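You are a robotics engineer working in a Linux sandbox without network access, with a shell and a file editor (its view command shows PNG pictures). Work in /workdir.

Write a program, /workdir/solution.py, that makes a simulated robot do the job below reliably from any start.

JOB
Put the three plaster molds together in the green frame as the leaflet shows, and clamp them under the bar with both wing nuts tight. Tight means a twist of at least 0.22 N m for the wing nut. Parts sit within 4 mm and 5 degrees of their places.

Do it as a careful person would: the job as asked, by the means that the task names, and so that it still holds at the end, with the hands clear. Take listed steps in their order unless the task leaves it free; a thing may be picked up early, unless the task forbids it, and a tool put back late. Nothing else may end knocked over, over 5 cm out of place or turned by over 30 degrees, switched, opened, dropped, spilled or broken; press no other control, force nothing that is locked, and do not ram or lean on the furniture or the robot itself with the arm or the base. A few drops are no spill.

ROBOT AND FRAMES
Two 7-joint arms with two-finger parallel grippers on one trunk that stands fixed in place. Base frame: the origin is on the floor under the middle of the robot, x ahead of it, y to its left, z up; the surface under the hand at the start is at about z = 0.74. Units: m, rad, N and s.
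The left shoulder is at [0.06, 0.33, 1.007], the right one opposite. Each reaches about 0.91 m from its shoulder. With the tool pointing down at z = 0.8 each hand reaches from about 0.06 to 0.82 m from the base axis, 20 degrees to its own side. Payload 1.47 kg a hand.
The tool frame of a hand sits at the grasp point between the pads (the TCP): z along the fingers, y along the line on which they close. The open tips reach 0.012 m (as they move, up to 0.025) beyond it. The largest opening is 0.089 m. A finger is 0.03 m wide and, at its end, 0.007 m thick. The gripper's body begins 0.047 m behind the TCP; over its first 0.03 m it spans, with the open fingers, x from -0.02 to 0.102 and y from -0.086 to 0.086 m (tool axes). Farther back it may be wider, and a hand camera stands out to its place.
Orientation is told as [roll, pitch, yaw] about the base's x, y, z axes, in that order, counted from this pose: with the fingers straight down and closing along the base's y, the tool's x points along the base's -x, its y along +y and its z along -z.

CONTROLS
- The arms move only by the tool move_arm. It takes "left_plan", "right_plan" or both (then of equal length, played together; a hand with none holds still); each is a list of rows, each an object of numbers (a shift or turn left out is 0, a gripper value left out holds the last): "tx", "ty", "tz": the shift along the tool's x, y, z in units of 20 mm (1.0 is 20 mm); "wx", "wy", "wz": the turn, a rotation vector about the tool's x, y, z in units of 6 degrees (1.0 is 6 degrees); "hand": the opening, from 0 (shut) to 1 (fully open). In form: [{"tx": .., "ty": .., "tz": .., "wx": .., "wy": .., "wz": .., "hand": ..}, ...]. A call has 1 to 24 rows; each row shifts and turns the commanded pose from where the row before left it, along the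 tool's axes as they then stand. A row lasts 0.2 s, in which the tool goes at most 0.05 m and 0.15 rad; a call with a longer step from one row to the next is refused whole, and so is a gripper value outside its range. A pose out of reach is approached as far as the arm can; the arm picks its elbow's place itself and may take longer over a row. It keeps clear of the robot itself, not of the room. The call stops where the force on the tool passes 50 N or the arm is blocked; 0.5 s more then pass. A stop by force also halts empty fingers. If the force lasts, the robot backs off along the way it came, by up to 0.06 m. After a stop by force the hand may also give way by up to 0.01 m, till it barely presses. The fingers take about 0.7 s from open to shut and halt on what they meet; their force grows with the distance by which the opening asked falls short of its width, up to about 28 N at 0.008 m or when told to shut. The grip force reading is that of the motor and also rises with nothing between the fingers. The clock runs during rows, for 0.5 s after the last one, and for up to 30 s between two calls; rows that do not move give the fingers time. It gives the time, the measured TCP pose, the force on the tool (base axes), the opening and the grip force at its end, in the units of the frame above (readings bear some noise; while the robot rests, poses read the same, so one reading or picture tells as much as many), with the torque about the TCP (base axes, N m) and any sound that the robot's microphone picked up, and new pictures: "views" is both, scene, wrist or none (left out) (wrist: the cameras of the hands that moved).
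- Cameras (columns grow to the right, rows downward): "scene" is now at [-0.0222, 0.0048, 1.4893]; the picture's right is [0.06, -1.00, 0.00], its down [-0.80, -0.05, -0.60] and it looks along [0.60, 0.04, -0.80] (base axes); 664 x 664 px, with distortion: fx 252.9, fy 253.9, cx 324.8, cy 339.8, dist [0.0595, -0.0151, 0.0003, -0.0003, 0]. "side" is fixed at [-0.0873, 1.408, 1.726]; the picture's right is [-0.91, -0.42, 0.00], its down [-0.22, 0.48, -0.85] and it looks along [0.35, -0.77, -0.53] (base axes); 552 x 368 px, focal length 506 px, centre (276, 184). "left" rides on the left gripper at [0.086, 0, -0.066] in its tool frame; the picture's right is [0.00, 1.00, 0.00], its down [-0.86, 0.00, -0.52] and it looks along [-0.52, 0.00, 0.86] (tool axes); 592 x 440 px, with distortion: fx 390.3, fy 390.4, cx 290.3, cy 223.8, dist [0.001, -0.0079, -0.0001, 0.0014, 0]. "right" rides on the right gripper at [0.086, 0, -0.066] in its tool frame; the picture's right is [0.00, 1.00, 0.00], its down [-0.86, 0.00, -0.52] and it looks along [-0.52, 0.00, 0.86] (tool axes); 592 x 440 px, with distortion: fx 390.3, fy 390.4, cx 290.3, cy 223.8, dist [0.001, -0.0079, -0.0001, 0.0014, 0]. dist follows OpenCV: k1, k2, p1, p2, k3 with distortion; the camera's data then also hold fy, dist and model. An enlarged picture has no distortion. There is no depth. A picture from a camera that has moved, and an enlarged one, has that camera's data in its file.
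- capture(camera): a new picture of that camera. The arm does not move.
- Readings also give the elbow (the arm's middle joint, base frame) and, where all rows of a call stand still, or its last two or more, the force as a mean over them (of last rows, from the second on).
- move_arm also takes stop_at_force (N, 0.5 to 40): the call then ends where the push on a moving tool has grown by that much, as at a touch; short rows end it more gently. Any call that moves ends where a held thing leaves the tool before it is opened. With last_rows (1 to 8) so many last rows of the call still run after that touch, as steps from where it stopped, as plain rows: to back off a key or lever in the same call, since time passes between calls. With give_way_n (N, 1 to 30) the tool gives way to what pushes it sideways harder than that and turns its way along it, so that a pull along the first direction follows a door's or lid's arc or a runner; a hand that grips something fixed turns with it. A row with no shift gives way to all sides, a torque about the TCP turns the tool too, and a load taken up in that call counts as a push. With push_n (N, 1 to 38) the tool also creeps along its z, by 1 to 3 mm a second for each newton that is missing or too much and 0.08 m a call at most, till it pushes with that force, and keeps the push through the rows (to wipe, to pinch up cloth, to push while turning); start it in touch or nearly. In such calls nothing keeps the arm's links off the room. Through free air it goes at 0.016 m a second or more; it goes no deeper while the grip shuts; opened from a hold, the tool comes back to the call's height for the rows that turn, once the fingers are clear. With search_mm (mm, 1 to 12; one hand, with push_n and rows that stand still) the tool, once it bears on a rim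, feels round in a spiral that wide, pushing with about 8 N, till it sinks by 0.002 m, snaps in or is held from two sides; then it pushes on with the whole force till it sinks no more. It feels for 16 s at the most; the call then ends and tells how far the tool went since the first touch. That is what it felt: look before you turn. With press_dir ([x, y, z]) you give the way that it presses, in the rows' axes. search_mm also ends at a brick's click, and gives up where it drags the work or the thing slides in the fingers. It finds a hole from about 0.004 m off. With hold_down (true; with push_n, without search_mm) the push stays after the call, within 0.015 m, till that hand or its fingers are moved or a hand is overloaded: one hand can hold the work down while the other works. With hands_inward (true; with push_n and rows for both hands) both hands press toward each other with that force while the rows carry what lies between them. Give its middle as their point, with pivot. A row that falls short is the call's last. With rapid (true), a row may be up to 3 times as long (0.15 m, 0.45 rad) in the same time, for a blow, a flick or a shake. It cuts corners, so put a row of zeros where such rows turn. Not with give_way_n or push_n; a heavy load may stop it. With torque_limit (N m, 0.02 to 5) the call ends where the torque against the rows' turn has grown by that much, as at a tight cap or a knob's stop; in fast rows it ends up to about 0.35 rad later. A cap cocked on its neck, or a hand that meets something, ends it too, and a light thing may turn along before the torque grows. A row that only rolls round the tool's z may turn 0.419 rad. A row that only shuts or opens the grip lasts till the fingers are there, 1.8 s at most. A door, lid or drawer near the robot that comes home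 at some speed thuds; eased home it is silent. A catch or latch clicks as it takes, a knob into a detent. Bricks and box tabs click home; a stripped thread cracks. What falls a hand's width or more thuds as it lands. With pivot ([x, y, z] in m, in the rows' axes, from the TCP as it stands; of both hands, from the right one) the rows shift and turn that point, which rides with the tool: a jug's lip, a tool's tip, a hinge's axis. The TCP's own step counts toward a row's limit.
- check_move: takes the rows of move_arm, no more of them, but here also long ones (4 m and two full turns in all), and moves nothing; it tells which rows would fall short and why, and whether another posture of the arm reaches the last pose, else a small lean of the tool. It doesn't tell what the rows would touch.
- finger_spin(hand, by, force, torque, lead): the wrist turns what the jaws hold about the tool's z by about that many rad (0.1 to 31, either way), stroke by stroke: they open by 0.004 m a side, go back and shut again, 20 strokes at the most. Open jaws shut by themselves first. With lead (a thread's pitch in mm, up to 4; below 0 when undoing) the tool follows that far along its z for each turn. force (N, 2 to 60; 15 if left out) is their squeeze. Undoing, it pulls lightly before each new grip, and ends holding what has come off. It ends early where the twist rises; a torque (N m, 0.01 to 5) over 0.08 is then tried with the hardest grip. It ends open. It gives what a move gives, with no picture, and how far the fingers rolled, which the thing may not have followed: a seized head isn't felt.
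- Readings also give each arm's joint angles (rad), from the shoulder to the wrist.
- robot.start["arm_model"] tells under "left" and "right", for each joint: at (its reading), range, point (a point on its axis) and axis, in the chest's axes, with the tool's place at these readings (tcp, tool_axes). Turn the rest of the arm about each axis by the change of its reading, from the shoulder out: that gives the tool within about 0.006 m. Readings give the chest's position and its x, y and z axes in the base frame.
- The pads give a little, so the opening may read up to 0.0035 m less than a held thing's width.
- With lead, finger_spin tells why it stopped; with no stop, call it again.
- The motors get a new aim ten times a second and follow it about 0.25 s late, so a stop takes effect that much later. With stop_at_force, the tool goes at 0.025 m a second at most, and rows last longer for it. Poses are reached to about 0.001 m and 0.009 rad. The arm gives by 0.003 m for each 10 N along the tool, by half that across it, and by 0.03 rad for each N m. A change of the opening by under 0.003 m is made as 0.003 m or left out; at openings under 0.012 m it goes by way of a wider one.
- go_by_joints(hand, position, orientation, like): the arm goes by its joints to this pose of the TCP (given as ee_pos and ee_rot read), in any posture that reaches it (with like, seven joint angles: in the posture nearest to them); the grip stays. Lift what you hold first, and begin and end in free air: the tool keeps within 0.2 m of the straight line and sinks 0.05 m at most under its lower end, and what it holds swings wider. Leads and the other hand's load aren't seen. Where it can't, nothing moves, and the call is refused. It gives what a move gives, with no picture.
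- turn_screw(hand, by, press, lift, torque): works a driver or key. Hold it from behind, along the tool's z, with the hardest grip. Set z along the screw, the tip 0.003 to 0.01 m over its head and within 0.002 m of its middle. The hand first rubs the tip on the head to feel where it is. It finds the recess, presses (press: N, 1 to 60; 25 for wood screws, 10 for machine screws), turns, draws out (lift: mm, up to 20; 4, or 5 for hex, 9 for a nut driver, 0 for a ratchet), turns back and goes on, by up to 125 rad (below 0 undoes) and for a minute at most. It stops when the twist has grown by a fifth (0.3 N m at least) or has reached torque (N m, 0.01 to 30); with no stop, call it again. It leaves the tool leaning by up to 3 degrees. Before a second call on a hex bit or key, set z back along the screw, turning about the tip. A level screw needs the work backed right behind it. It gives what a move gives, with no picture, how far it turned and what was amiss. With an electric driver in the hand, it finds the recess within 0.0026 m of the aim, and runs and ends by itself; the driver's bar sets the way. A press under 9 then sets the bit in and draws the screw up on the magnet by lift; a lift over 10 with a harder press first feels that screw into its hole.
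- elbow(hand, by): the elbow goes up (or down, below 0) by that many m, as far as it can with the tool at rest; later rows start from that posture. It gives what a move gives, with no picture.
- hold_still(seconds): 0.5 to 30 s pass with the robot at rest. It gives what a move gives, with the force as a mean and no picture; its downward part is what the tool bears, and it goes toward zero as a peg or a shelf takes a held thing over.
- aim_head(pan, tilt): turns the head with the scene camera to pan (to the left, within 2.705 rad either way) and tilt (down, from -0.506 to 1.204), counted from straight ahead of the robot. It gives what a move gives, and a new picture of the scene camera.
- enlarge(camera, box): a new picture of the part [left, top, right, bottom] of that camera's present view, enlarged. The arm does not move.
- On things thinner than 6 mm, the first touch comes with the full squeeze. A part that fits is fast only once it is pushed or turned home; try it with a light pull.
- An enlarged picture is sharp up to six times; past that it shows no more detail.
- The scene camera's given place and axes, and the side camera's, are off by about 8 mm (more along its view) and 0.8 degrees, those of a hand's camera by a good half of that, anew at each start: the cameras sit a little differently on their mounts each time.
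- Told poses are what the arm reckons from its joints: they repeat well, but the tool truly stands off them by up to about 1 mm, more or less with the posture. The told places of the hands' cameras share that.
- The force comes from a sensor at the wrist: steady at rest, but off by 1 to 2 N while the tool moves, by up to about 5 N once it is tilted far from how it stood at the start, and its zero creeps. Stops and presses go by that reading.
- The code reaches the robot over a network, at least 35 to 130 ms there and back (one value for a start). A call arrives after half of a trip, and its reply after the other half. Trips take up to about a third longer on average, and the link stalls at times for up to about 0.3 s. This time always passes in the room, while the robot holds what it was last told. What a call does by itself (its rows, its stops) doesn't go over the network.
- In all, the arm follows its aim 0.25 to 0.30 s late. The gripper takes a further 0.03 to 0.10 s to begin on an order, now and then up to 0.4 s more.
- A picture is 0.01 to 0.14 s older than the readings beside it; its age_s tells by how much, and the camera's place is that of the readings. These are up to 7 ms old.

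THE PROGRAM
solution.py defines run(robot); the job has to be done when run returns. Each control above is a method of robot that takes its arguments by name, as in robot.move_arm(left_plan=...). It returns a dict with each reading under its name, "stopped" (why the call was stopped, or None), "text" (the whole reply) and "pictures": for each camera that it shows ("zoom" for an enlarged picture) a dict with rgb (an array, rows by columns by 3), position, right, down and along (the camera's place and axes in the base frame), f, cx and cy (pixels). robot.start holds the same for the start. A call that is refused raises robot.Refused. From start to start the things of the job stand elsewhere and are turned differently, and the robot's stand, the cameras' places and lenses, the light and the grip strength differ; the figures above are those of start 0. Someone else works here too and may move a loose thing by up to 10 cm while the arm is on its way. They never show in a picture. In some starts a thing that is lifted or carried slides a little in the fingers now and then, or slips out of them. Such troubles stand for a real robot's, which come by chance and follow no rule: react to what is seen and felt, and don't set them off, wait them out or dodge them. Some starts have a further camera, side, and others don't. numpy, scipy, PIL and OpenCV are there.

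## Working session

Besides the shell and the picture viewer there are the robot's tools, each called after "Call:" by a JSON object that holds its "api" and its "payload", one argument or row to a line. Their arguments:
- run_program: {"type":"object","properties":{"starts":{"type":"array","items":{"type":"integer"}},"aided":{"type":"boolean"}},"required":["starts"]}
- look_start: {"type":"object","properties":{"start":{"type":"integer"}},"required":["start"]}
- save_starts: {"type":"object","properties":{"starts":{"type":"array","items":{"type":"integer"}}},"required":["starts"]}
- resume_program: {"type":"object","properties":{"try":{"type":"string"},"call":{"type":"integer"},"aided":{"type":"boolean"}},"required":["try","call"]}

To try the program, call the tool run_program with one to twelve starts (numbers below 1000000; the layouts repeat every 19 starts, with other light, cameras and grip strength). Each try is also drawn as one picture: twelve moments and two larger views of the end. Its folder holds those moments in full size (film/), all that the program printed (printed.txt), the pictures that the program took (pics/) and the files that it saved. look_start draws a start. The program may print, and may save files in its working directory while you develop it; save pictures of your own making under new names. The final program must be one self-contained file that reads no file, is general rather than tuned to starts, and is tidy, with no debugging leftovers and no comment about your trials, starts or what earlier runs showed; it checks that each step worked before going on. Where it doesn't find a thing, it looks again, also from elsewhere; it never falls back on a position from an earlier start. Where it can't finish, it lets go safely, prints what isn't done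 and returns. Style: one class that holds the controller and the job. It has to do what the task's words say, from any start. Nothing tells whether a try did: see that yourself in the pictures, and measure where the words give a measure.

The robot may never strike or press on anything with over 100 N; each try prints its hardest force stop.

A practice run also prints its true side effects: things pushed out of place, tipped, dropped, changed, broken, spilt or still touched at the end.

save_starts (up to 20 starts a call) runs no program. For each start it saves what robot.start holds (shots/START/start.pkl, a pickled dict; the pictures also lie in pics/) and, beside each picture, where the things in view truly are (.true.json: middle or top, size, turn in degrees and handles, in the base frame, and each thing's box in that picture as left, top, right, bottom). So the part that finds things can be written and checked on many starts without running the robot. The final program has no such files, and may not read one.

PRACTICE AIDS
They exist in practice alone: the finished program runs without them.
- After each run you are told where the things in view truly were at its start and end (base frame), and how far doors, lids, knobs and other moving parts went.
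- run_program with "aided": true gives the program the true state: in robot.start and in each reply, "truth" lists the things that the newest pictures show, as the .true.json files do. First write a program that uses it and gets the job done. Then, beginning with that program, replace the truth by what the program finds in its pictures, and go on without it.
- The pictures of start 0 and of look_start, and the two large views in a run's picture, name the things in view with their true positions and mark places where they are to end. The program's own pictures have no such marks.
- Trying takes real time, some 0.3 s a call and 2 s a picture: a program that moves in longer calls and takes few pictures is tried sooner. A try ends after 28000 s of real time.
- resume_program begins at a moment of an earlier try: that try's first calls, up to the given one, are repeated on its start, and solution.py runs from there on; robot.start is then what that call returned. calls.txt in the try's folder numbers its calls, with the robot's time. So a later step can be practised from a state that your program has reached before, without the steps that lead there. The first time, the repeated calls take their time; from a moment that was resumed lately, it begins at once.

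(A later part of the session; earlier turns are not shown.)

Call:
{"api": "run_program", "payload": {
  "starts": [105,109,108,103,56]
}}

```text
start 105: the program ran to its end; ended at 1449 s after 677 calls; force stops 0; side effects: none; picture: runs/038_start105/film.png
truly, at the start (base frame, m): mold foot middle [0.679, 0.306, 0.76], turned -98.0 degrees; mold half middle [0.586, 0.175, 0.785], turned 37.0 degrees; mold half middle [0.582, -0.279, 0.785], turned -149.0 degrees; mold collar middle [0.615, -0.385, 0.764], turned -90.0 degrees; mold foot middle [0.441, 0.31, 0.763], turned 52.0 degrees; mold half middle [0.483, 0.178, 0.785], turned -64.0 degrees; mold half middle [0.465, -0.285, 0.785], turned 30.0 degrees; mold collar middle [0.39, -0.485, 0.758], turned 9.0 degrees; mold foot middle [0.348, 0.318, 0.763], turned 172.0 degrees; mold half middle [0.377, 0.215, 0.785], turned -167.0 degrees; mold half middle [0.353, -0.26, 0.785], turned -35.0 degrees; mold collar middle [0.624, -0.482, 0.758], turned 18.0 degrees; clamp bar middle [0.44, -0.05, 0.761], turned -90.0 degrees; wing nut middle [0.364, 0.116, 0.759], turned 132.0 degrees; wing nut middle [0.342, -0.163, 0.757], turned -179.0 degrees; mold frame middle [0.56, -0.05, 0.821], turned -90.0 degrees
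truly, at the end (base frame, m): mold foot middle [0.562, -0.138, 0.773], turned -90.0 degrees; mold half middle [0.543, -0.049, 0.812], turned 90.0 degrees; mold half middle [0.583, -0.05, 0.812], turned -90.0 degrees; mold collar middle [0.563, -0.138, 0.852], turned -90.0 degrees; mold foot middle [0.562, -0.049, 0.773], turned 90.0 degrees; mold half middle [0.582, 0.038, 0.812], turned -90.0 degrees; mold half middle [0.583, -0.138, 0.812], turned -90.0 degrees; mold collar middle [0.563, 0.038, 0.852], turned -90.0 degrees; mold foot middle [0.562, 0.038, 0.773], turned 90.0 degrees; mold half middle [0.543, 0.038, 0.812], turned 90.0 degrees; mold half middle [0.543, -0.138, 0.812], turned 90.0 degrees; mold collar middle [0.563, -0.05, 0.852], turned 90.0 degrees; clamp bar middle [0.563, -0.049, 0.873], turned -90.0 degrees; wing nut middle [0.561, 0.1, 0.894], turned 42.0 degrees; wing nut middle [0.562, -0.2, 0.894], turned -169.0 degrees
A half wasn't gripped; trying anew.
The molds are together and clamped.

start 109: the program ran to its end; ended at 1342 s after 658 calls; force stops 0; side effects: none; picture: runs/038_start109/film.png
truly, at the start (base frame, m): mold foot middle [0.687, 0.377, 0.759], turned 155.0 degrees; mold half middle [0.624, 0.266, 0.785], turned 113.0 degrees; mold half middle [0.641, -0.167, 0.785], turned 86.0 degrees; mold collar middle [0.581, -0.272, 0.764], turned -180.0 degrees; mold foot middle [0.5, 0.385, 0.763], turned -90.0 degrees; mold half middle [0.499, 0.29, 0.785], turned -90.0 degrees; mold half middle [0.501, -0.19, 0.785], turned 90.0 degrees; mold collar middle [0.5, -0.285, 0.764], turned -90.0 degrees; mold foot middle [0.376, 0.432, 0.763], turned -91.0 degrees; mold half middle [0.386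, 0.289, 0.785], turned 109.0 degrees; mold half middle [0.353, 0.078, 0.785], turned 20.0 degrees; mold collar middle [0.435, -0.372, 0.758], turned 73.0 degrees; clamp bar middle [0.44, 0.05, 0.761], turned -90.0 degrees; wing nut middle [0.342, 0.193, 0.759], turned 116.0 degrees; wing nut middle [0.439, -0.172, 0.759], turned -137.0 degrees; mold board middle [0.5, 0.05, 0.746], turned -90.0 degrees
truly, at the end (base frame, m): mold foot middle [0.561, -0.037, 0.773], turned 90.0 degrees; mold half middle [0.541, 0.137, 0.812], turned 90.0 degrees; mold half middle [0.541, -0.037, 0.812], turned 90.0 degrees; mold collar middle [0.561, 0.051, 0.852], turned -90.0 degrees; mold foot middle [0.561, 0.051, 0.773], turned -90.0 degrees; mold half middle [0.581, 0.138, 0.812], turned -90.0 degrees; mold half middle [0.581, -0.037, 0.812], turned -90.0 degrees; mold collar middle [0.562, -0.037, 0.852], turned -90.0 degrees; mold foot middle [0.56, 0.138, 0.773], turned -90.0 degrees; mold half middle [0.541, 0.051, 0.812], turned 90.0 degrees; mold half middle [0.581, 0.051, 0.812], turned -90.0 degrees; mold collar middle [0.56, 0.138, 0.852], turned -90.0 degrees; clamp bar middle [0.56, 0.051, 0.873], turned -90.0 degrees; wing nut middle [0.56, -0.099, 0.894], turned -100.0 degrees; wing nut middle [0.56, 0.201, 0.894], turned -142.0 degrees
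A half isn't seen where it was; looking for it.
The molds are together and clamped.

start 108: the program ran to its end; ended at 944 s after 403 calls; force stops 0; side effects: none; picture: runs/038_start108/film.png
truly, at the start (base frame, m): mold foot middle [0.63, 0.321, 0.76], turned -148.0 degrees; mold half middle [0.593, 0.196, 0.785], turned -70.0 degrees; mold half middle [0.513, -0.288, 0.785], turned 76.0 degrees; mold collar middle [0.562, -0.419, 0.764], turned 79.0 degrees; mold foot middle [0.45, 0.285, 0.763], turned -90.0 degrees; mold half middle [0.449, 0.19, 0.785], turned -90.0 degrees; mold half middle [0.437, -0.292, 0.785], turned 147.0 degrees; mold collar middle [0.449, -0.418, 0.764], turned 128.0 degrees; mold foot middle [0.31, 0.3, 0.763], turned 154.0 degrees; mold half middle [0.315, 0.185, 0.785], turned -63.0 degrees; mold half middle [0.299, -0.305, 0.785], turned 26.0 degrees; mold collar middle [0.352, -0.445, 0.763], turned 1.0 degrees; clamp bar middle [0.39, -0.05, 0.761], turned -90.0 degrees; wing nut middle [0.292, -0.021, 0.759], turned 41.0 degrees; wing nut middle [0.328, -0.111, 0.759], turned -5.0 degrees; mold frame middle [0.51, -0.05, 0.821], turned -90.0 degrees
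truly, at the end (base frame, m): mold foot middle [0.511, 0.038, 0.773], turned 90.0 degrees; mold half middle [0.531, 0.038, 0.812], turned -90.0 degrees; mold half middle [0.492, -0.138, 0.812], turned 90.0 degrees; mold collar middle [0.511, -0.137, 0.853], turned 90.0 degrees; mold foot middle [0.511, -0.05, 0.773], turned -90.0 degrees; mold half middle [0.531, -0.051, 0.812], turned -90.0 degrees; mold half middle [0.531, -0.138, 0.812], turned -90.0 degrees; mold collar middle [0.512, -0.051, 0.853], turned -90.0 degrees; mold foot middle [0.511, -0.138, 0.773], turned -90.0 degrees; mold half middle [0.491, 0.039, 0.812], turned 90.0 degrees; mold half middle [0.491, -0.051, 0.812], turned 90.0 degrees; mold collar middle [0.512, 0.038, 0.853], turned -90.0 degrees; clamp bar middle [0.412, 0.047, 0.761], turned -88.0 degrees; wing nut middle [0.358, 0.19, 0.76], turned 89.0 degrees; wing nut middle [0.501, 0.19, 0.759], turned 93.0 degrees
A bar wasn't gripped; trying anew.
A bar wasn't gripped; trying anew.
A bar wasn't gripped; trying anew.
A bar wasn't gripped; trying anew.
A bar wasn't gripped; trying anew.
Stopped, as no way was found to go on with the bar. Not done: bar, wing nuts, tightening.

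start 103: the program ran to its end; ended at 1728 s after 792 calls; force stops 0; side effects: none; picture: runs/038_start103/film.png
truly, at the start (base frame, m): mold foot middle [0.682, 0.434, 0.758], turned -179.0 degrees; mold half middle [0.647, 0.315, 0.785], turned -146.0 degrees; mold half middle [0.626, -0.127, 0.785], turned -79.0 degrees; mold collar middle [0.614, -0.311, 0.759], turned -91.0 degrees; mold foot middle [0.5, 0.435, 0.763], turned -90.0 degrees; mold half middle [0.517, 0.321, 0.785], turned -148.0 degrees; mold half middle [0.342, -0.098, 0.785], turned -92.0 degrees; mold collar middle [0.516, -0.299, 0.761], turned 92.0 degrees; mold foot middle [0.366, 0.5, 0.761], turned 165.0 degrees; mold half middle [0.384, 0.393, 0.785], turned 93.0 degrees; mold half middle [0.411, -0.122, 0.785], turned -129.0 degrees; mold collar middle [0.385, -0.235, 0.764], turned -90.0 degrees; clamp bar middle [0.44, 0.1, 0.761], turned -90.0 degrees; wing nut middle [0.334, 0.098, 0.757], turned -172.0 degrees; wing nut middle [0.351, 0.263, 0.759], turned 120.0 degrees; mold board middle [0.5, 0.1, 0.746], turned -90.0 degrees
truly, at the end (base frame, m): mold foot middle [0.561, 0.013, 0.773], turned -90.0 degrees; mold half middle [0.582, 0.189, 0.812], turned -90.0 degrees; mold half middle [0.582, 0.014, 0.812], turned -90.0 degrees; mold collar middle [0.562, 0.014, 0.852], turned -90.0 degrees; mold foot middle [0.561, 0.1, 0.773], turned -90.0 degrees; mold half middle [0.542, 0.099, 0.812], turned 90.0 degrees; mold half middle [0.542, 0.013, 0.812], turned 90.0 degrees; mold collar middle [0.562, 0.1, 0.852], turned 90.0 degrees; mold foot middle [0.561, 0.189, 0.773], turned 90.0 degrees; mold half middle [0.542, 0.188, 0.812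], turned 90.0 degrees; mold half middle [0.582, 0.1, 0.812], turned -90.0 degrees; mold collar middle [0.562, 0.189, 0.852], turned 90.0 degrees; clamp bar middle [0.561, 0.101, 0.873], turned -90.0 degrees; wing nut middle [0.561, 0.251, 0.894], turned -135.0 degrees; wing nut middle [0.56, -0.049, 0.894], turned 48.0 degrees
A collar slipped out of the fingers.
A nut slipped out of the fingers.
The molds are together and clamped.

start 56: the program ran to its end; ended at 2010 s after 930 calls; force stops 0; side effects: none; picture: runs/038_start56/film.png
truly, at the start (base frame, m): mold foot middle [0.68, 0.332, 0.76], turned -89.0 degrees; mold half middle [0.697, 0.26, 0.773], turned -6.0 degrees; mold half middle [0.717, -0.264, 0.773], turned 102.0 degrees; mold collar middle [0.391, -0.433, 0.752], turned 91.0 degrees; mold foot middle [0.5, 0.335, 0.763], turned -90.0 degrees; mold half middle [0.472, 0.246, 0.785], turned -89.0 degrees; mold half middle [0.369, -0.19, 0.785], turned 120.0 degrees; mold collar middle [0.403, -0.288, 0.764], turned 91.0 degrees; mold foot middle [0.362, 0.366, 0.763], turned 0.0 degrees; mold half middle [0.351, 0.248, 0.785], turned -176.0 degrees; mold half middle [0.366, -0.106, 0.785], turned 61.0 degrees; mold collar middle [0.632, -0.302, 0.764], turned -166.0 degrees; clamp bar middle [0.44, 0.0, 0.761], turned -90.0 degrees; wing nut middle [0.361, 0.133, 0.759], turned -10.0 degrees; wing nut middle [0.348, 0.037, 0.759], turned -23.0 degrees; mold board middle [0.5, 0.0, 0.746], turned -90.0 degrees
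truly, at the end (base frame, m): mold foot middle [0.56, -0.088, 0.773], turned -90.0 degrees; mold half middle [0.542, 0.088, 0.812], turned 90.0 degrees; mold half middle [0.541, -0.088, 0.812], turned 90.0 degrees; mold collar middle [0.562, 0.001, 0.852], turned -90.0 degrees; mold foot middle [0.561, 0.0, 0.773], turned -90.0 degrees; mold half middle [0.581, 0.088, 0.812], turned -90.0 degrees; mold half middle [0.581, -0.089, 0.812], turned -90.0 degrees; mold collar middle [0.561, 0.088, 0.852], turned -90.0 degrees; mold foot middle [0.561, 0.087, 0.773], turned 90.0 degrees; mold half middle [0.541, 0.0, 0.812], turned 89.0 degrees; mold half middle [0.581, 0.0, 0.812], turned -91.0 degrees; mold collar middle [0.561, -0.088, 0.852], turned 90.0 degrees; clamp bar middle [0.56, 0.0, 0.873], turned -90.0 degrees; wing nut middle [0.56, -0.15, 0.894], turned 31.0 degrees; wing nut middle [0.56, 0.15, 0.894], turned -140.0 degrees
A collar slipped out of the fingers.
A nut slipped out of the fingers.
A nut slipped out of the fingers.
A nut wasn't gripped; trying anew.
A nut wasn't gripped; trying anew.
A nut wasn't gripped; trying anew.
A nut wasn't gripped; trying anew.
A nut wasn't gripped; trying anew.
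A nut wasn't gripped; trying anew.
A nut wasn't gripped; trying anew.
A nut wasn't gripped; trying anew.
A nut slipped out of the fingers.
The molds are together and clamped.
```

```bash
cd /workdir/runs/038_start108; grep -n "MOVE" log.txt | tail -12; awk '/MOVE.*bar/{f=1} f' log.txt | cut -c1-200 | head -120
```

```text
141:MOVE half [315.2, 185.5, 785.0] yaw -63.6 tilt 0.0 right final 1.0 w 0.052  lean 0 0 to [0.49  0.038 0.812] t 387.1
160:MOVE half [298.2, -304.9, 785.0] yaw 26.4 tilt 0.0 right final 2.9 w 0.052  lean 0 0 to [ 0.49  -0.052  0.812] t 427.0
179:MOVE collar [562.3, -419.3, 764.0] yaw 79.1 tilt 0.0 right final 0.6 w 0.052  lean 0 0 to [ 0.511 -0.138  0.853] t 467.2
194:MOVE collar [449.2, -418.4, 764.0] yaw 128.0 tilt 0.0 right final 1.0 w 0.052  lean 0 0 to [ 0.511 -0.051  0.853] t 498.5
209:MOVE collar [351.8, -445.6, 763.3] yaw 0.7 tilt 15.7 right final 1.6 w 0.052  lean 16 0 to [0.51  0.038 0.853] t 532.8
224:MOVE bar [389.6, -50.0, 761.0] yaw -90.0 tilt 0.0 left final 0.8 w 0.044  lean 0 0 to [ 0.51  -0.051  0.874] t 568.6
233:MOVE bar [396.3, -42.4, 761.0] yaw -89.3 tilt 0.0 right final 1.5 w 0.044  lean 0 0 to [ 0.509 -0.049  0.874] t 596.3
241:MOVE bar [395.8, -43.3, 763.7] yaw -89.3 tilt 6.4 left final 6.1 w 0.044  lean 16 15 to [ 0.51  -0.05   0.874] t 615.6
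249:MOVE nut [326.7, -111.9, 759.2] yaw -6.3 tilt 119.0 left park 2.5 w 0.046  lean 1 1 to [0.5   0.19  0.759] t 634.1
264:MOVE nut [291.1, -19.8, 759.2] yaw 40.7 tilt 119.0 right park 2.7 w 0.046  lean 1 1 to [0.355 0.19  0.759] t 672.7
287:MOVE bar [396.8, -43.3, 761.0] yaw -89.3 tilt 0.0 left final 3.8 w 0.044  lean 0 0 to [ 0.51  -0.05   0.874] t 787.8
296:MOVE bar [396.2, -42.2, 761.0] yaw -89.3 tilt 0.0 right final 3.0 w 0.044  lean 0 0 to [ 0.51  -0.049  0.874] t 822.4
MOVE bar [389.6, -50.0, 761.0] yaw -90.0 tilt 0.0 left final 0.8 w 0.044  lean 0 0 to [ 0.51  -0.051  0.874] t 568.6
  frame 0.62 0.66 frame [509.0, -49.1, 752.0] yaw -89.9 tilt 0.0
  glance  bar [389.1, -48.7, 761.0] yaw -90.0 tilt 0.0 e0.99 c0.86 l0.80 moved [-0.5  1.3 -0.   0.  -0.  -0. ] dz 0.2
  saved g041
  depths [-5.0, -5.0, -5.0]
  stop stopped in row 4 (left hand): force [-0.3  1.6  3.1] [-0.08 -0.09  0.04]
  frame 0.65 0.67 frame [509.3, -48.9, 752.0] yaw -89.7 tilt 0.0
  glance  bar [396.3, -42.4, 761.0] yaw -89.3 tilt 0.0 e0.84 c0.83 l0.81 moved [ 7.2  6.3 -0.   0.   0.   0.7] dz -0.0
  saved g042
MOVE bar [396.3, -42.4, 761.0] yaw -89.3 tilt 0.0 right final 1.5 w 0.044  lean 0 0 to [ 0.509 -0.049  0.874] t 596.3
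  frame 0.63 0.63 frame [509.7, -50.2, 752.0] yaw -89.7 tilt 0.0
  glance  bar [395.5, -43.0, 764.4] yaw -89.3 tilt 7.4 e0.58 c0.56 l1.06 moved [-0.8 -0.6  3.4  0.1  7.4 -0. ] dz -1.5
  saved g043
  depths [38.8, 32.4, 32.1]
  frame 0.6 0.6 frame [510.0, -50.5, 752.0] yaw -89.9 tilt 0.0
  glance  bar [395.8, -43.3, 763.7] yaw -89.3 tilt 6.4 e0.58 c0.55 l1.06 moved [ 0.3 -0.3 -0.6 -0.1 -1.1 -0. ] dz -0.9
  saved g044
MOVE bar [395.8, -43.3, 763.7] yaw -89.3 tilt 6.4 left final 6.1 w 0.044  lean 16 15 to [ 0.51  -0.05   0.874] t 615.6
  frame 0.6 0.62 frame [509.8, -49.3, 752.0] yaw -89.8 tilt 0.0
  glance  bar [395.4, -42.8, 763.1] yaw -89.3 tilt 13.3 e0.57 c0.61 l1.13 moved [-0.3  0.5 -0.6 -0.3  6.9  0. ] dz 0.0
  saved g045
  depths [50.9, 50.4, 44.5]
  frame 0.58 0.59 frame [510.0, -49.7, 752.0] yaw -89.8 tilt 0.0
  glance  bar [395.3, -42.5, 762.3] yaw -89.4 tilt 12.2 e0.58 c0.61 l1.12 moved [-0.1  0.2 -0.8  0.6 -1.1 -0.1] dz 0.0
  saved g046
MOVE nut [326.7, -111.9, 759.2] yaw -6.3 tilt 119.0 left park 2.5 w 0.046  lean 1 1 to [0.5   0.19  0.759] t 634.1
  elbow left 0.007 0.001 [ 14.  25.  50. 113. -24.  52. -20.] [ 36.  18.  25. 114.  -9.  49. -30.] [0.2  0.26 1.26] [0.0002 0.    ] 1.2 None
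  glance  nut [327.1, -109.5, 759.2] yaw -4.9 tilt 119.0 e0.92 c0.82 l0.25 moved [ 0.4  2.3 -0.   0.  -0.   1.4] dz 0.2
  saved g047
  depths [-2.5, -2.5, -2.5]
  floor at -4.6 2.4
  width 0.0461 0.046 [ 0.8 -0.4  2.2]
  frame 0.5 0.51 frame [508.9, -49.0, 752.0] yaw -89.9 tilt 0.0
  glance held nut [499.3, 189.8, 785.2] yaw 93.5 tilt 117.7 e0.71 c0.62 l0.23 moved [-0.4  0.4  0.  -0.7 -1.4  0.1] dz -1.0
  saved g048
  stop stopped in row 11 (left hand): force [-0.2  0.6  0. ] [-0.1  -0.06  0.  ]
  down at [-0.6  0.3  0.4]
  frame 0.64 0.65 frame [509.4, -49.0, 752.0] yaw -89.8 tilt 0.0
  glance  nut [500.1, 190.3, 759.2] yaw 92.9 tilt 119.0 e0.87 c0.90 l0.25 moved [ 0.1  0.3 -0.   0.   0.  -0.8] dz -2.1
  saved g049
MOVE nut [291.1, -19.8, 759.2] yaw 40.7 tilt 119.0 right park 2.7 w 0.046  lean 1 1 to [0.355 0.19  0.759] t 672.7
  glance  nut [291.4, -22.7, 759.2] yaw 40.8 tilt 119.0 e0.90 c0.86 l0.27 moved [ 0.3 -2.8 -0.   0.  -0.   0.1] dz 1.1
  saved g050
  depths [-2.5, -2.5, -2.5]
  floor at -5.2 2.4
  width 0.0461 0.046 [-0.6  0.4  2.6]
  glance held nut [355.0, 189.0, 786.1] yaw 80.6 tilt 118.4 e0.92 c0.61 l0.22 moved [ 0.4 -1.3  0.  -0.9 -0.5 -0.2] dz 1.8
  saved g051
  stop stopped in row 2 (right hand): force [-0.6 -0.3  0.5] [ 0.02 -0.04  0.02]
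  down at [-0.4 -0.7 17.5]
  frame 0.73 0.76 frame [510.0, -51.2, 752.0] yaw -89.8 tilt 0.0
  glance  nut [358.2, 188.9, 759.9] yaw 88.5 tilt 97.3 e0.70 c0.77 l0.26 moved [  3.2  -1.1   0.7 -13.3 -20.3   9.9] dz -3.6
  saved g052
SURVEY t 711.2
  off 2.1 0.15
  elbow left 0.011 0.006 [  5. -48. -19. 128. -14.  99. -10.] [ -3. -47. -15. 128. -11.  98. -14.] [-0.12  0.36  1.24] [0.0001 0.    ] 1.0 None
  frame 0.59 0.59 frame [509.9, -49.6, 752.0] yaw -89.8 tilt 0.0
  revise bar [396.5, -43.3, 760.9] yaw -89.3 tilt 2.8 R0.58/0.54/10.80
  revise collar [511.3, 38.9, 852.8] yaw -90.0 tilt 0.3 R0.80/0.48/3.31
  revise collar [511.4, -137.7, 852.8] yaw 90.2 tilt 0.3 R0.77/0.51/3.42
  revise collar [511.3, -50.5, 852.6] yaw -89.8 tilt 0.5 R0.79/0.53/4.13
  revise nut [501.1, 190.1, 759.8] yaw 92.6 tilt 119.0 R0.62/0.86/1.27
  revise nut [358.2, 190.8, 759.7] yaw 88.8 tilt 97.3 R0.66/0.87/0.98
MOVE bar [396.8, -43.3, 761.0] yaw -89.3 tilt 0.0 left final 3.8 w 0.044  lean 0 0 to [ 0.51  -0.05   0.874] t 787.8
  frame 0.64 0.66 frame [509.6, -48.4, 752.0] yaw -89.8 tilt 0.0
  glance  bar [396.4, -42.0, 761.0] yaw -89.3 tilt 0.0 e0.85 c0.87 l0.79 moved [-0.4  1.3 -0.  -0.  -0.  -0. ] dz 0.2
  saved g053
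  depths [-1.0, -5.0, -5.0]
  stop stopped in row 1 (left hand): force [-0.6  0.8  0.5] [-0.09 -0.1   0.04]
  frame 0.58 0.59 frame [509.6, -48.5, 752.0] yaw -89.8 tilt 0.0
  glance  bar [396.2, -42.2, 761.0] yaw -89.3 tilt 0.0 e0.87 c0.86 l0.78 moved [-0.2 -0.2  0.   0.  -0.   0. ] dz 0.1
  saved g054
MOVE bar [396.2, -42.2, 761.0] yaw -89.3 tilt 0.0 right final 3.0 w 0.044  lean 0 0 to [ 0.51  -0.049  0.874] t 822.4
  frame 0.64 0.64 frame [509.8, -50.1, 752.0] yaw -89.7 tilt 0.0
  glance  bar [397.3, -42.7, 764.6] yaw -89.3 tilt 7.4 e0.58 c0.55 l1.06 moved [ 1.1 -0.5  3.6  0.4 -7.4 -0. ] dz -1.8
  saved g055
  depths [-7.8, -8.1, -8.4]
  width 0.0 0.044 [ 1.3  1.2 -6.1]
  frame 0.68 0.69 frame [509.3, -50.0, 752.0] yaw -89.9 tilt 0.0
  glance  bar [416.1, -43.8, 757.5] yaw -88.3 tilt 6.0 e0.54 c0.52 l1.04 moved [18.8 -1.1 -7.1 -2.5  1.8  1. ] dz 3.5
  saved g056
SURVEY t 853.8
  elbow left 0.01 0.006 [  5. -48. -18. 127. -14.  99. -10.] [ -3. -47. -14. 128. -11.  98. -15.] [-0.12  0.36  1.24] [0.0005 0.    ] 1.0 None
  frame 0.61 0.61 frame [510.1, -49.6, 752.0] yaw -89.9 tilt 0.0
  revise bar [415.0, -41.0, 761.0] yaw -88.0 tilt 0.3 R0.61/0.50/10.49
  revise collar [511.3, 38.9, 852.6] yaw -89.9 tilt 0.3 R0.81/0.50/3.31
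  revise collar [511.4, -137.5, 852.8] yaw 90.2 tilt 0.6 R0.78/0.54/3.42
  revise collar [511.5, -50.6, 852.7] yaw -89.9 tilt 0.5 R0.82/0.54/4.12
  revise nut [501.1, 190.0, 759.6] yaw 92.6 tilt 119.0 R0.60/0.87/1.27
  revise nut [358.1, 190.8, 759.4] yaw 89.0 tilt 97.3 R0.69/0.92/0.98
Traceback (most recent call last):
  File "solution.py", line 2212, in run
    self.assemble()
    ~~~~~~~~~~~~~^^
  File "solution.py", line 2198, in assemble
    raise RuntimeError("no way was found to go on with the " + steps[0][0])
RuntimeError: no way was found to go on with the bar

END t 943.9
STATE ({'left': [[1.0, -0.000708, 0.000608, -0.003897], [0.000706, 0.999997, 0.002535, -0.001409], [-0.00061, -0.002535, 0.999997, -0.000207], [0.0, 0.0, 0.0, 1.0]], 'right': [[0.999971, 0.001345, -0.
```

View /workdir/runs/038_start108/film.png

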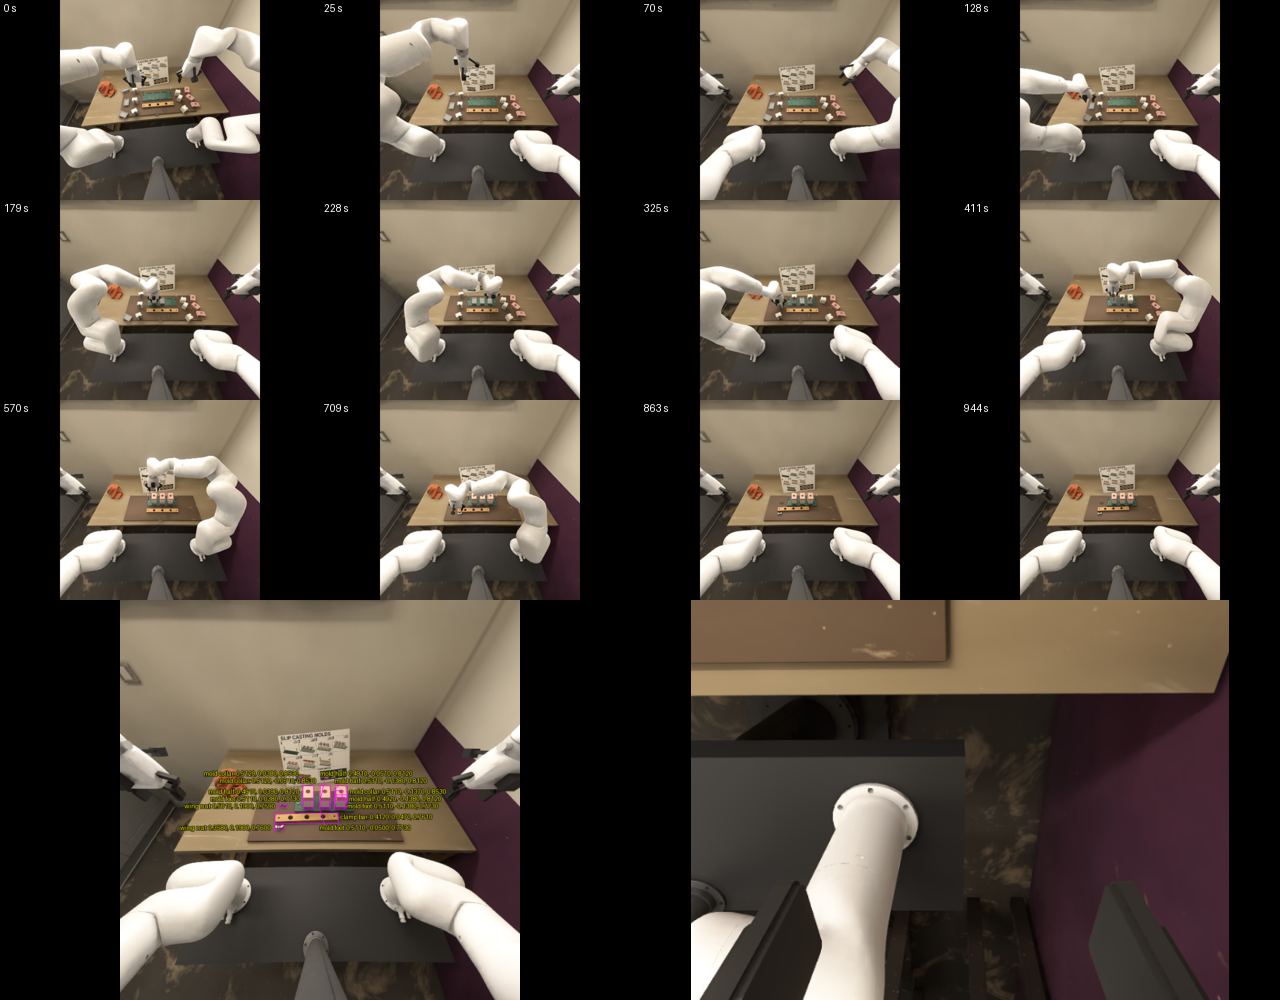

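```bash
cd /workdir/dev; cat b3.py; cat data.py; ./py -c "
import cv2,numpy as np
ims=[cv2.imread('/workdir/runs/038_start108/g%03d.jpg'%n) for n in (41,42,43,45,53,55)]
print([i.shape for i in ims])
cv2.imwrite('/tmp/m2.png',np.vstack([np.hstack(ims[:3]),np.hstack(ims[3:])]))
"
```

```text
from data import *
run=sys.argv[1]; G=glances(run); ims=[]
r=float(sys.argv[2])
for n in sys.argv[3:]:
    v,sc,it=open_glance(G['g%03d'%int(n)])
    ims.append(np.vstack([crop(v,sc,it.pose[:3,3],r,310,False),crop(v,sc,it.pose[:3,3],r,310)]))
tile(ims,'/tmp/m2.png',6)
import sys,json,glob,pickle,time
sys.path.insert(0,'/workdir/dev')
from vis import *
from kin import *
from PIL import Image
cv2.setNumThreads(1)
np.set_printoptions(suppress=True,precision=2,linewidth=160)
CAM=pose(Rotation.from_matrix(np.array([[0,1,0],[-0.8561,0,-0.5167],[-0.5167,0,0.8561]]).T).as_matrix(),(0.086,0,-0.066))
def load(f,width=0.0888):
    j=json.load(open(f[:-4]+'.json')); j['rgb']=np.array(Image.open(f).convert('RGB'))
    hand='left' if 'left' in f else 'right' if 'right' in f else None
    told=pose(Rotation.from_matrix(np.c_[j['right'],j['down'],j['along']]).as_matrix(),j['position'])
    v=make_view(j,hand,told@inverse(CAM),width); v.name=f; return v
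RUNS={int(d.split('start')[1]):d for d in glob.glob('/workdir/runs/01[012]_start*')}
def survey(s): return [load(f) for f in sorted(glob.glob(RUNS[s]+'/pics/*.png')) if '/000_' not in f and 'scene' not in f]
KIND={'mold frame':'frame','clamp bar':'bar','mold foot':'foot','mold half':'half','mold collar':'collar','wing nut':'nut'}
def truth(s):
    th={}
    for c in ['scene','left','right','side']:
        try: d=json.load(open(f'/workdir/shots/{s%19}/pics/000_{c}.true.json'))
        except: continue
        for t in d['things']: th[(t['name'],tuple(t['centre']))]=t
    out=[(KIND[t['name']],np.array(t['centre']),t['yaw'],t['tilt']) for t in th.values() if t['name'] in KIND]
    bar=[o for o in out if o[0]=='bar'][0]
    return [o for o in out if o[0]!='frame']+[('frame',bar[1]+(0.12,0,-0.009),-90,0)]
def overlay(v,things,sc=1,col=(255,0,0)):
    im=cv2.resize(np.clip(v.image,0,255).astype(np.uint8),None,fx=sc,fy=sc,interpolation=cv2.INTER_CUBIC)
    for t in things:
        for u in (edges_in(v,t,things)[1]+0.5)*sc-0.5:
            cv2.circle(im,(int(u[0]*16),int(u[1]*16)),10,col,-1,cv2.LINE_AA,4)
    return im
def tile(ims,out,cols=4,maxw=1900):
    h=max(i.shape[0] for i in ims); w=max(i.shape[1] for i in ims)
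    ims=[np.pad(i,((0,h-i.shape[0]),(0,w-i.shape[1]),(0,0))) for i in ims]
    while len(ims)%cols: ims.append(ims[0]*0)
    M=Image.fromarray(np.vstack([np.hstack(ims[i:i+cols]) for i in range(0,len(ims),cols)]))
    if M.width>maxw: M=M.resize((maxw,int(M.height*maxw/M.width)),Image.LANCZOS)
    M.save(out)
def crop(v,things,p,r=0.05,size=300,dots=True):
    u=project(v,np.array(p))[0]; d=np.linalg.norm(v.pose[:3,3]-p); rp=v.f*r/d; sc=size/2/rp
    A=np.array([[sc,0,size/2-sc*u[0]],[0,sc,size/2-sc*u[1]]]); im=cv2.warpAffine(np.clip(v.image,0,255).astype(np.uint8),A,(size,size),flags=cv2.INTER_CUBIC)
    for t in things if dots else ():
        for q in edges_in(v,t,things)[1]@A[:,:2].T+A[:,2]:
            cv2.circle(im,(int(q[0]*16),int(q[1]*16)),12,(255,0,0),-1,cv2.LINE_AA,4)
    return im
def show(t): return f"{t.kind:6} {t.pose[:3,3]*1000} yaw {np.degrees(np.arctan2(t.pose[1,0],t.pose[0,0])):.1f} up {t.pose[2,:3]} tilt {np.degrees(np.arccos(np.clip(t.pose[2,2],-1,1))):.1f}"
import builtins
builtins.LOG=lambda *a: None
builtins.SAVE=lambda *a: None
builtins.show=show
import re
def glances(run):
    """(name, view, scene, subject, log line) for the saved glances of a run."""
    pics=[(f[:-5]+'.png',json.load(open(f))) for f in glob.glob(run+'/pics/*.json') if re.search(r'_(left|right)\.json',f)]
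    pics.sort(key=lambda p:int(p[0].split('/')[-1].split('_')[0]))
    L=open(run+'/log.txt').read().split('\n'); out={}; k=0
    for i,l in enumerate(L):
        if l.startswith('  saved'):
            n=l.split()[1]; told,vp,fp,th=pickle.load(open(f'{run}/{n}.pkl','rb'))
            while np.linalg.norm(np.array(pics[k][1]['position'])-told[:3,3])>1e-4: k+=1
            line=[x for x in L[max(0,i-4):i] if x.startswith('  glance')][-1]; p=np.array(eval(re.search(r'\[.*?\]',line).group()))/1000
            out[n]=Record(file=pics[k][0],vp=vp,fp=fp,th=th,subject=int(np.argmin([np.linalg.norm(q[:3,3]-p) for _,q in th])),line=line); k+=1
    return out
def open_glance(g,width=0.06):
    v=load(g.file,width); v.pose=g.vp; v.fingers[0].pose=g.fp
    sc=[thing(k,p) for k,p in g.th]
    return v,sc,sc[g.subject]
[(440, 592, 3), (440, 592, 3), (440, 592, 3), (440, 592, 3), (440, 592, 3), (440, 592, 3)]
```

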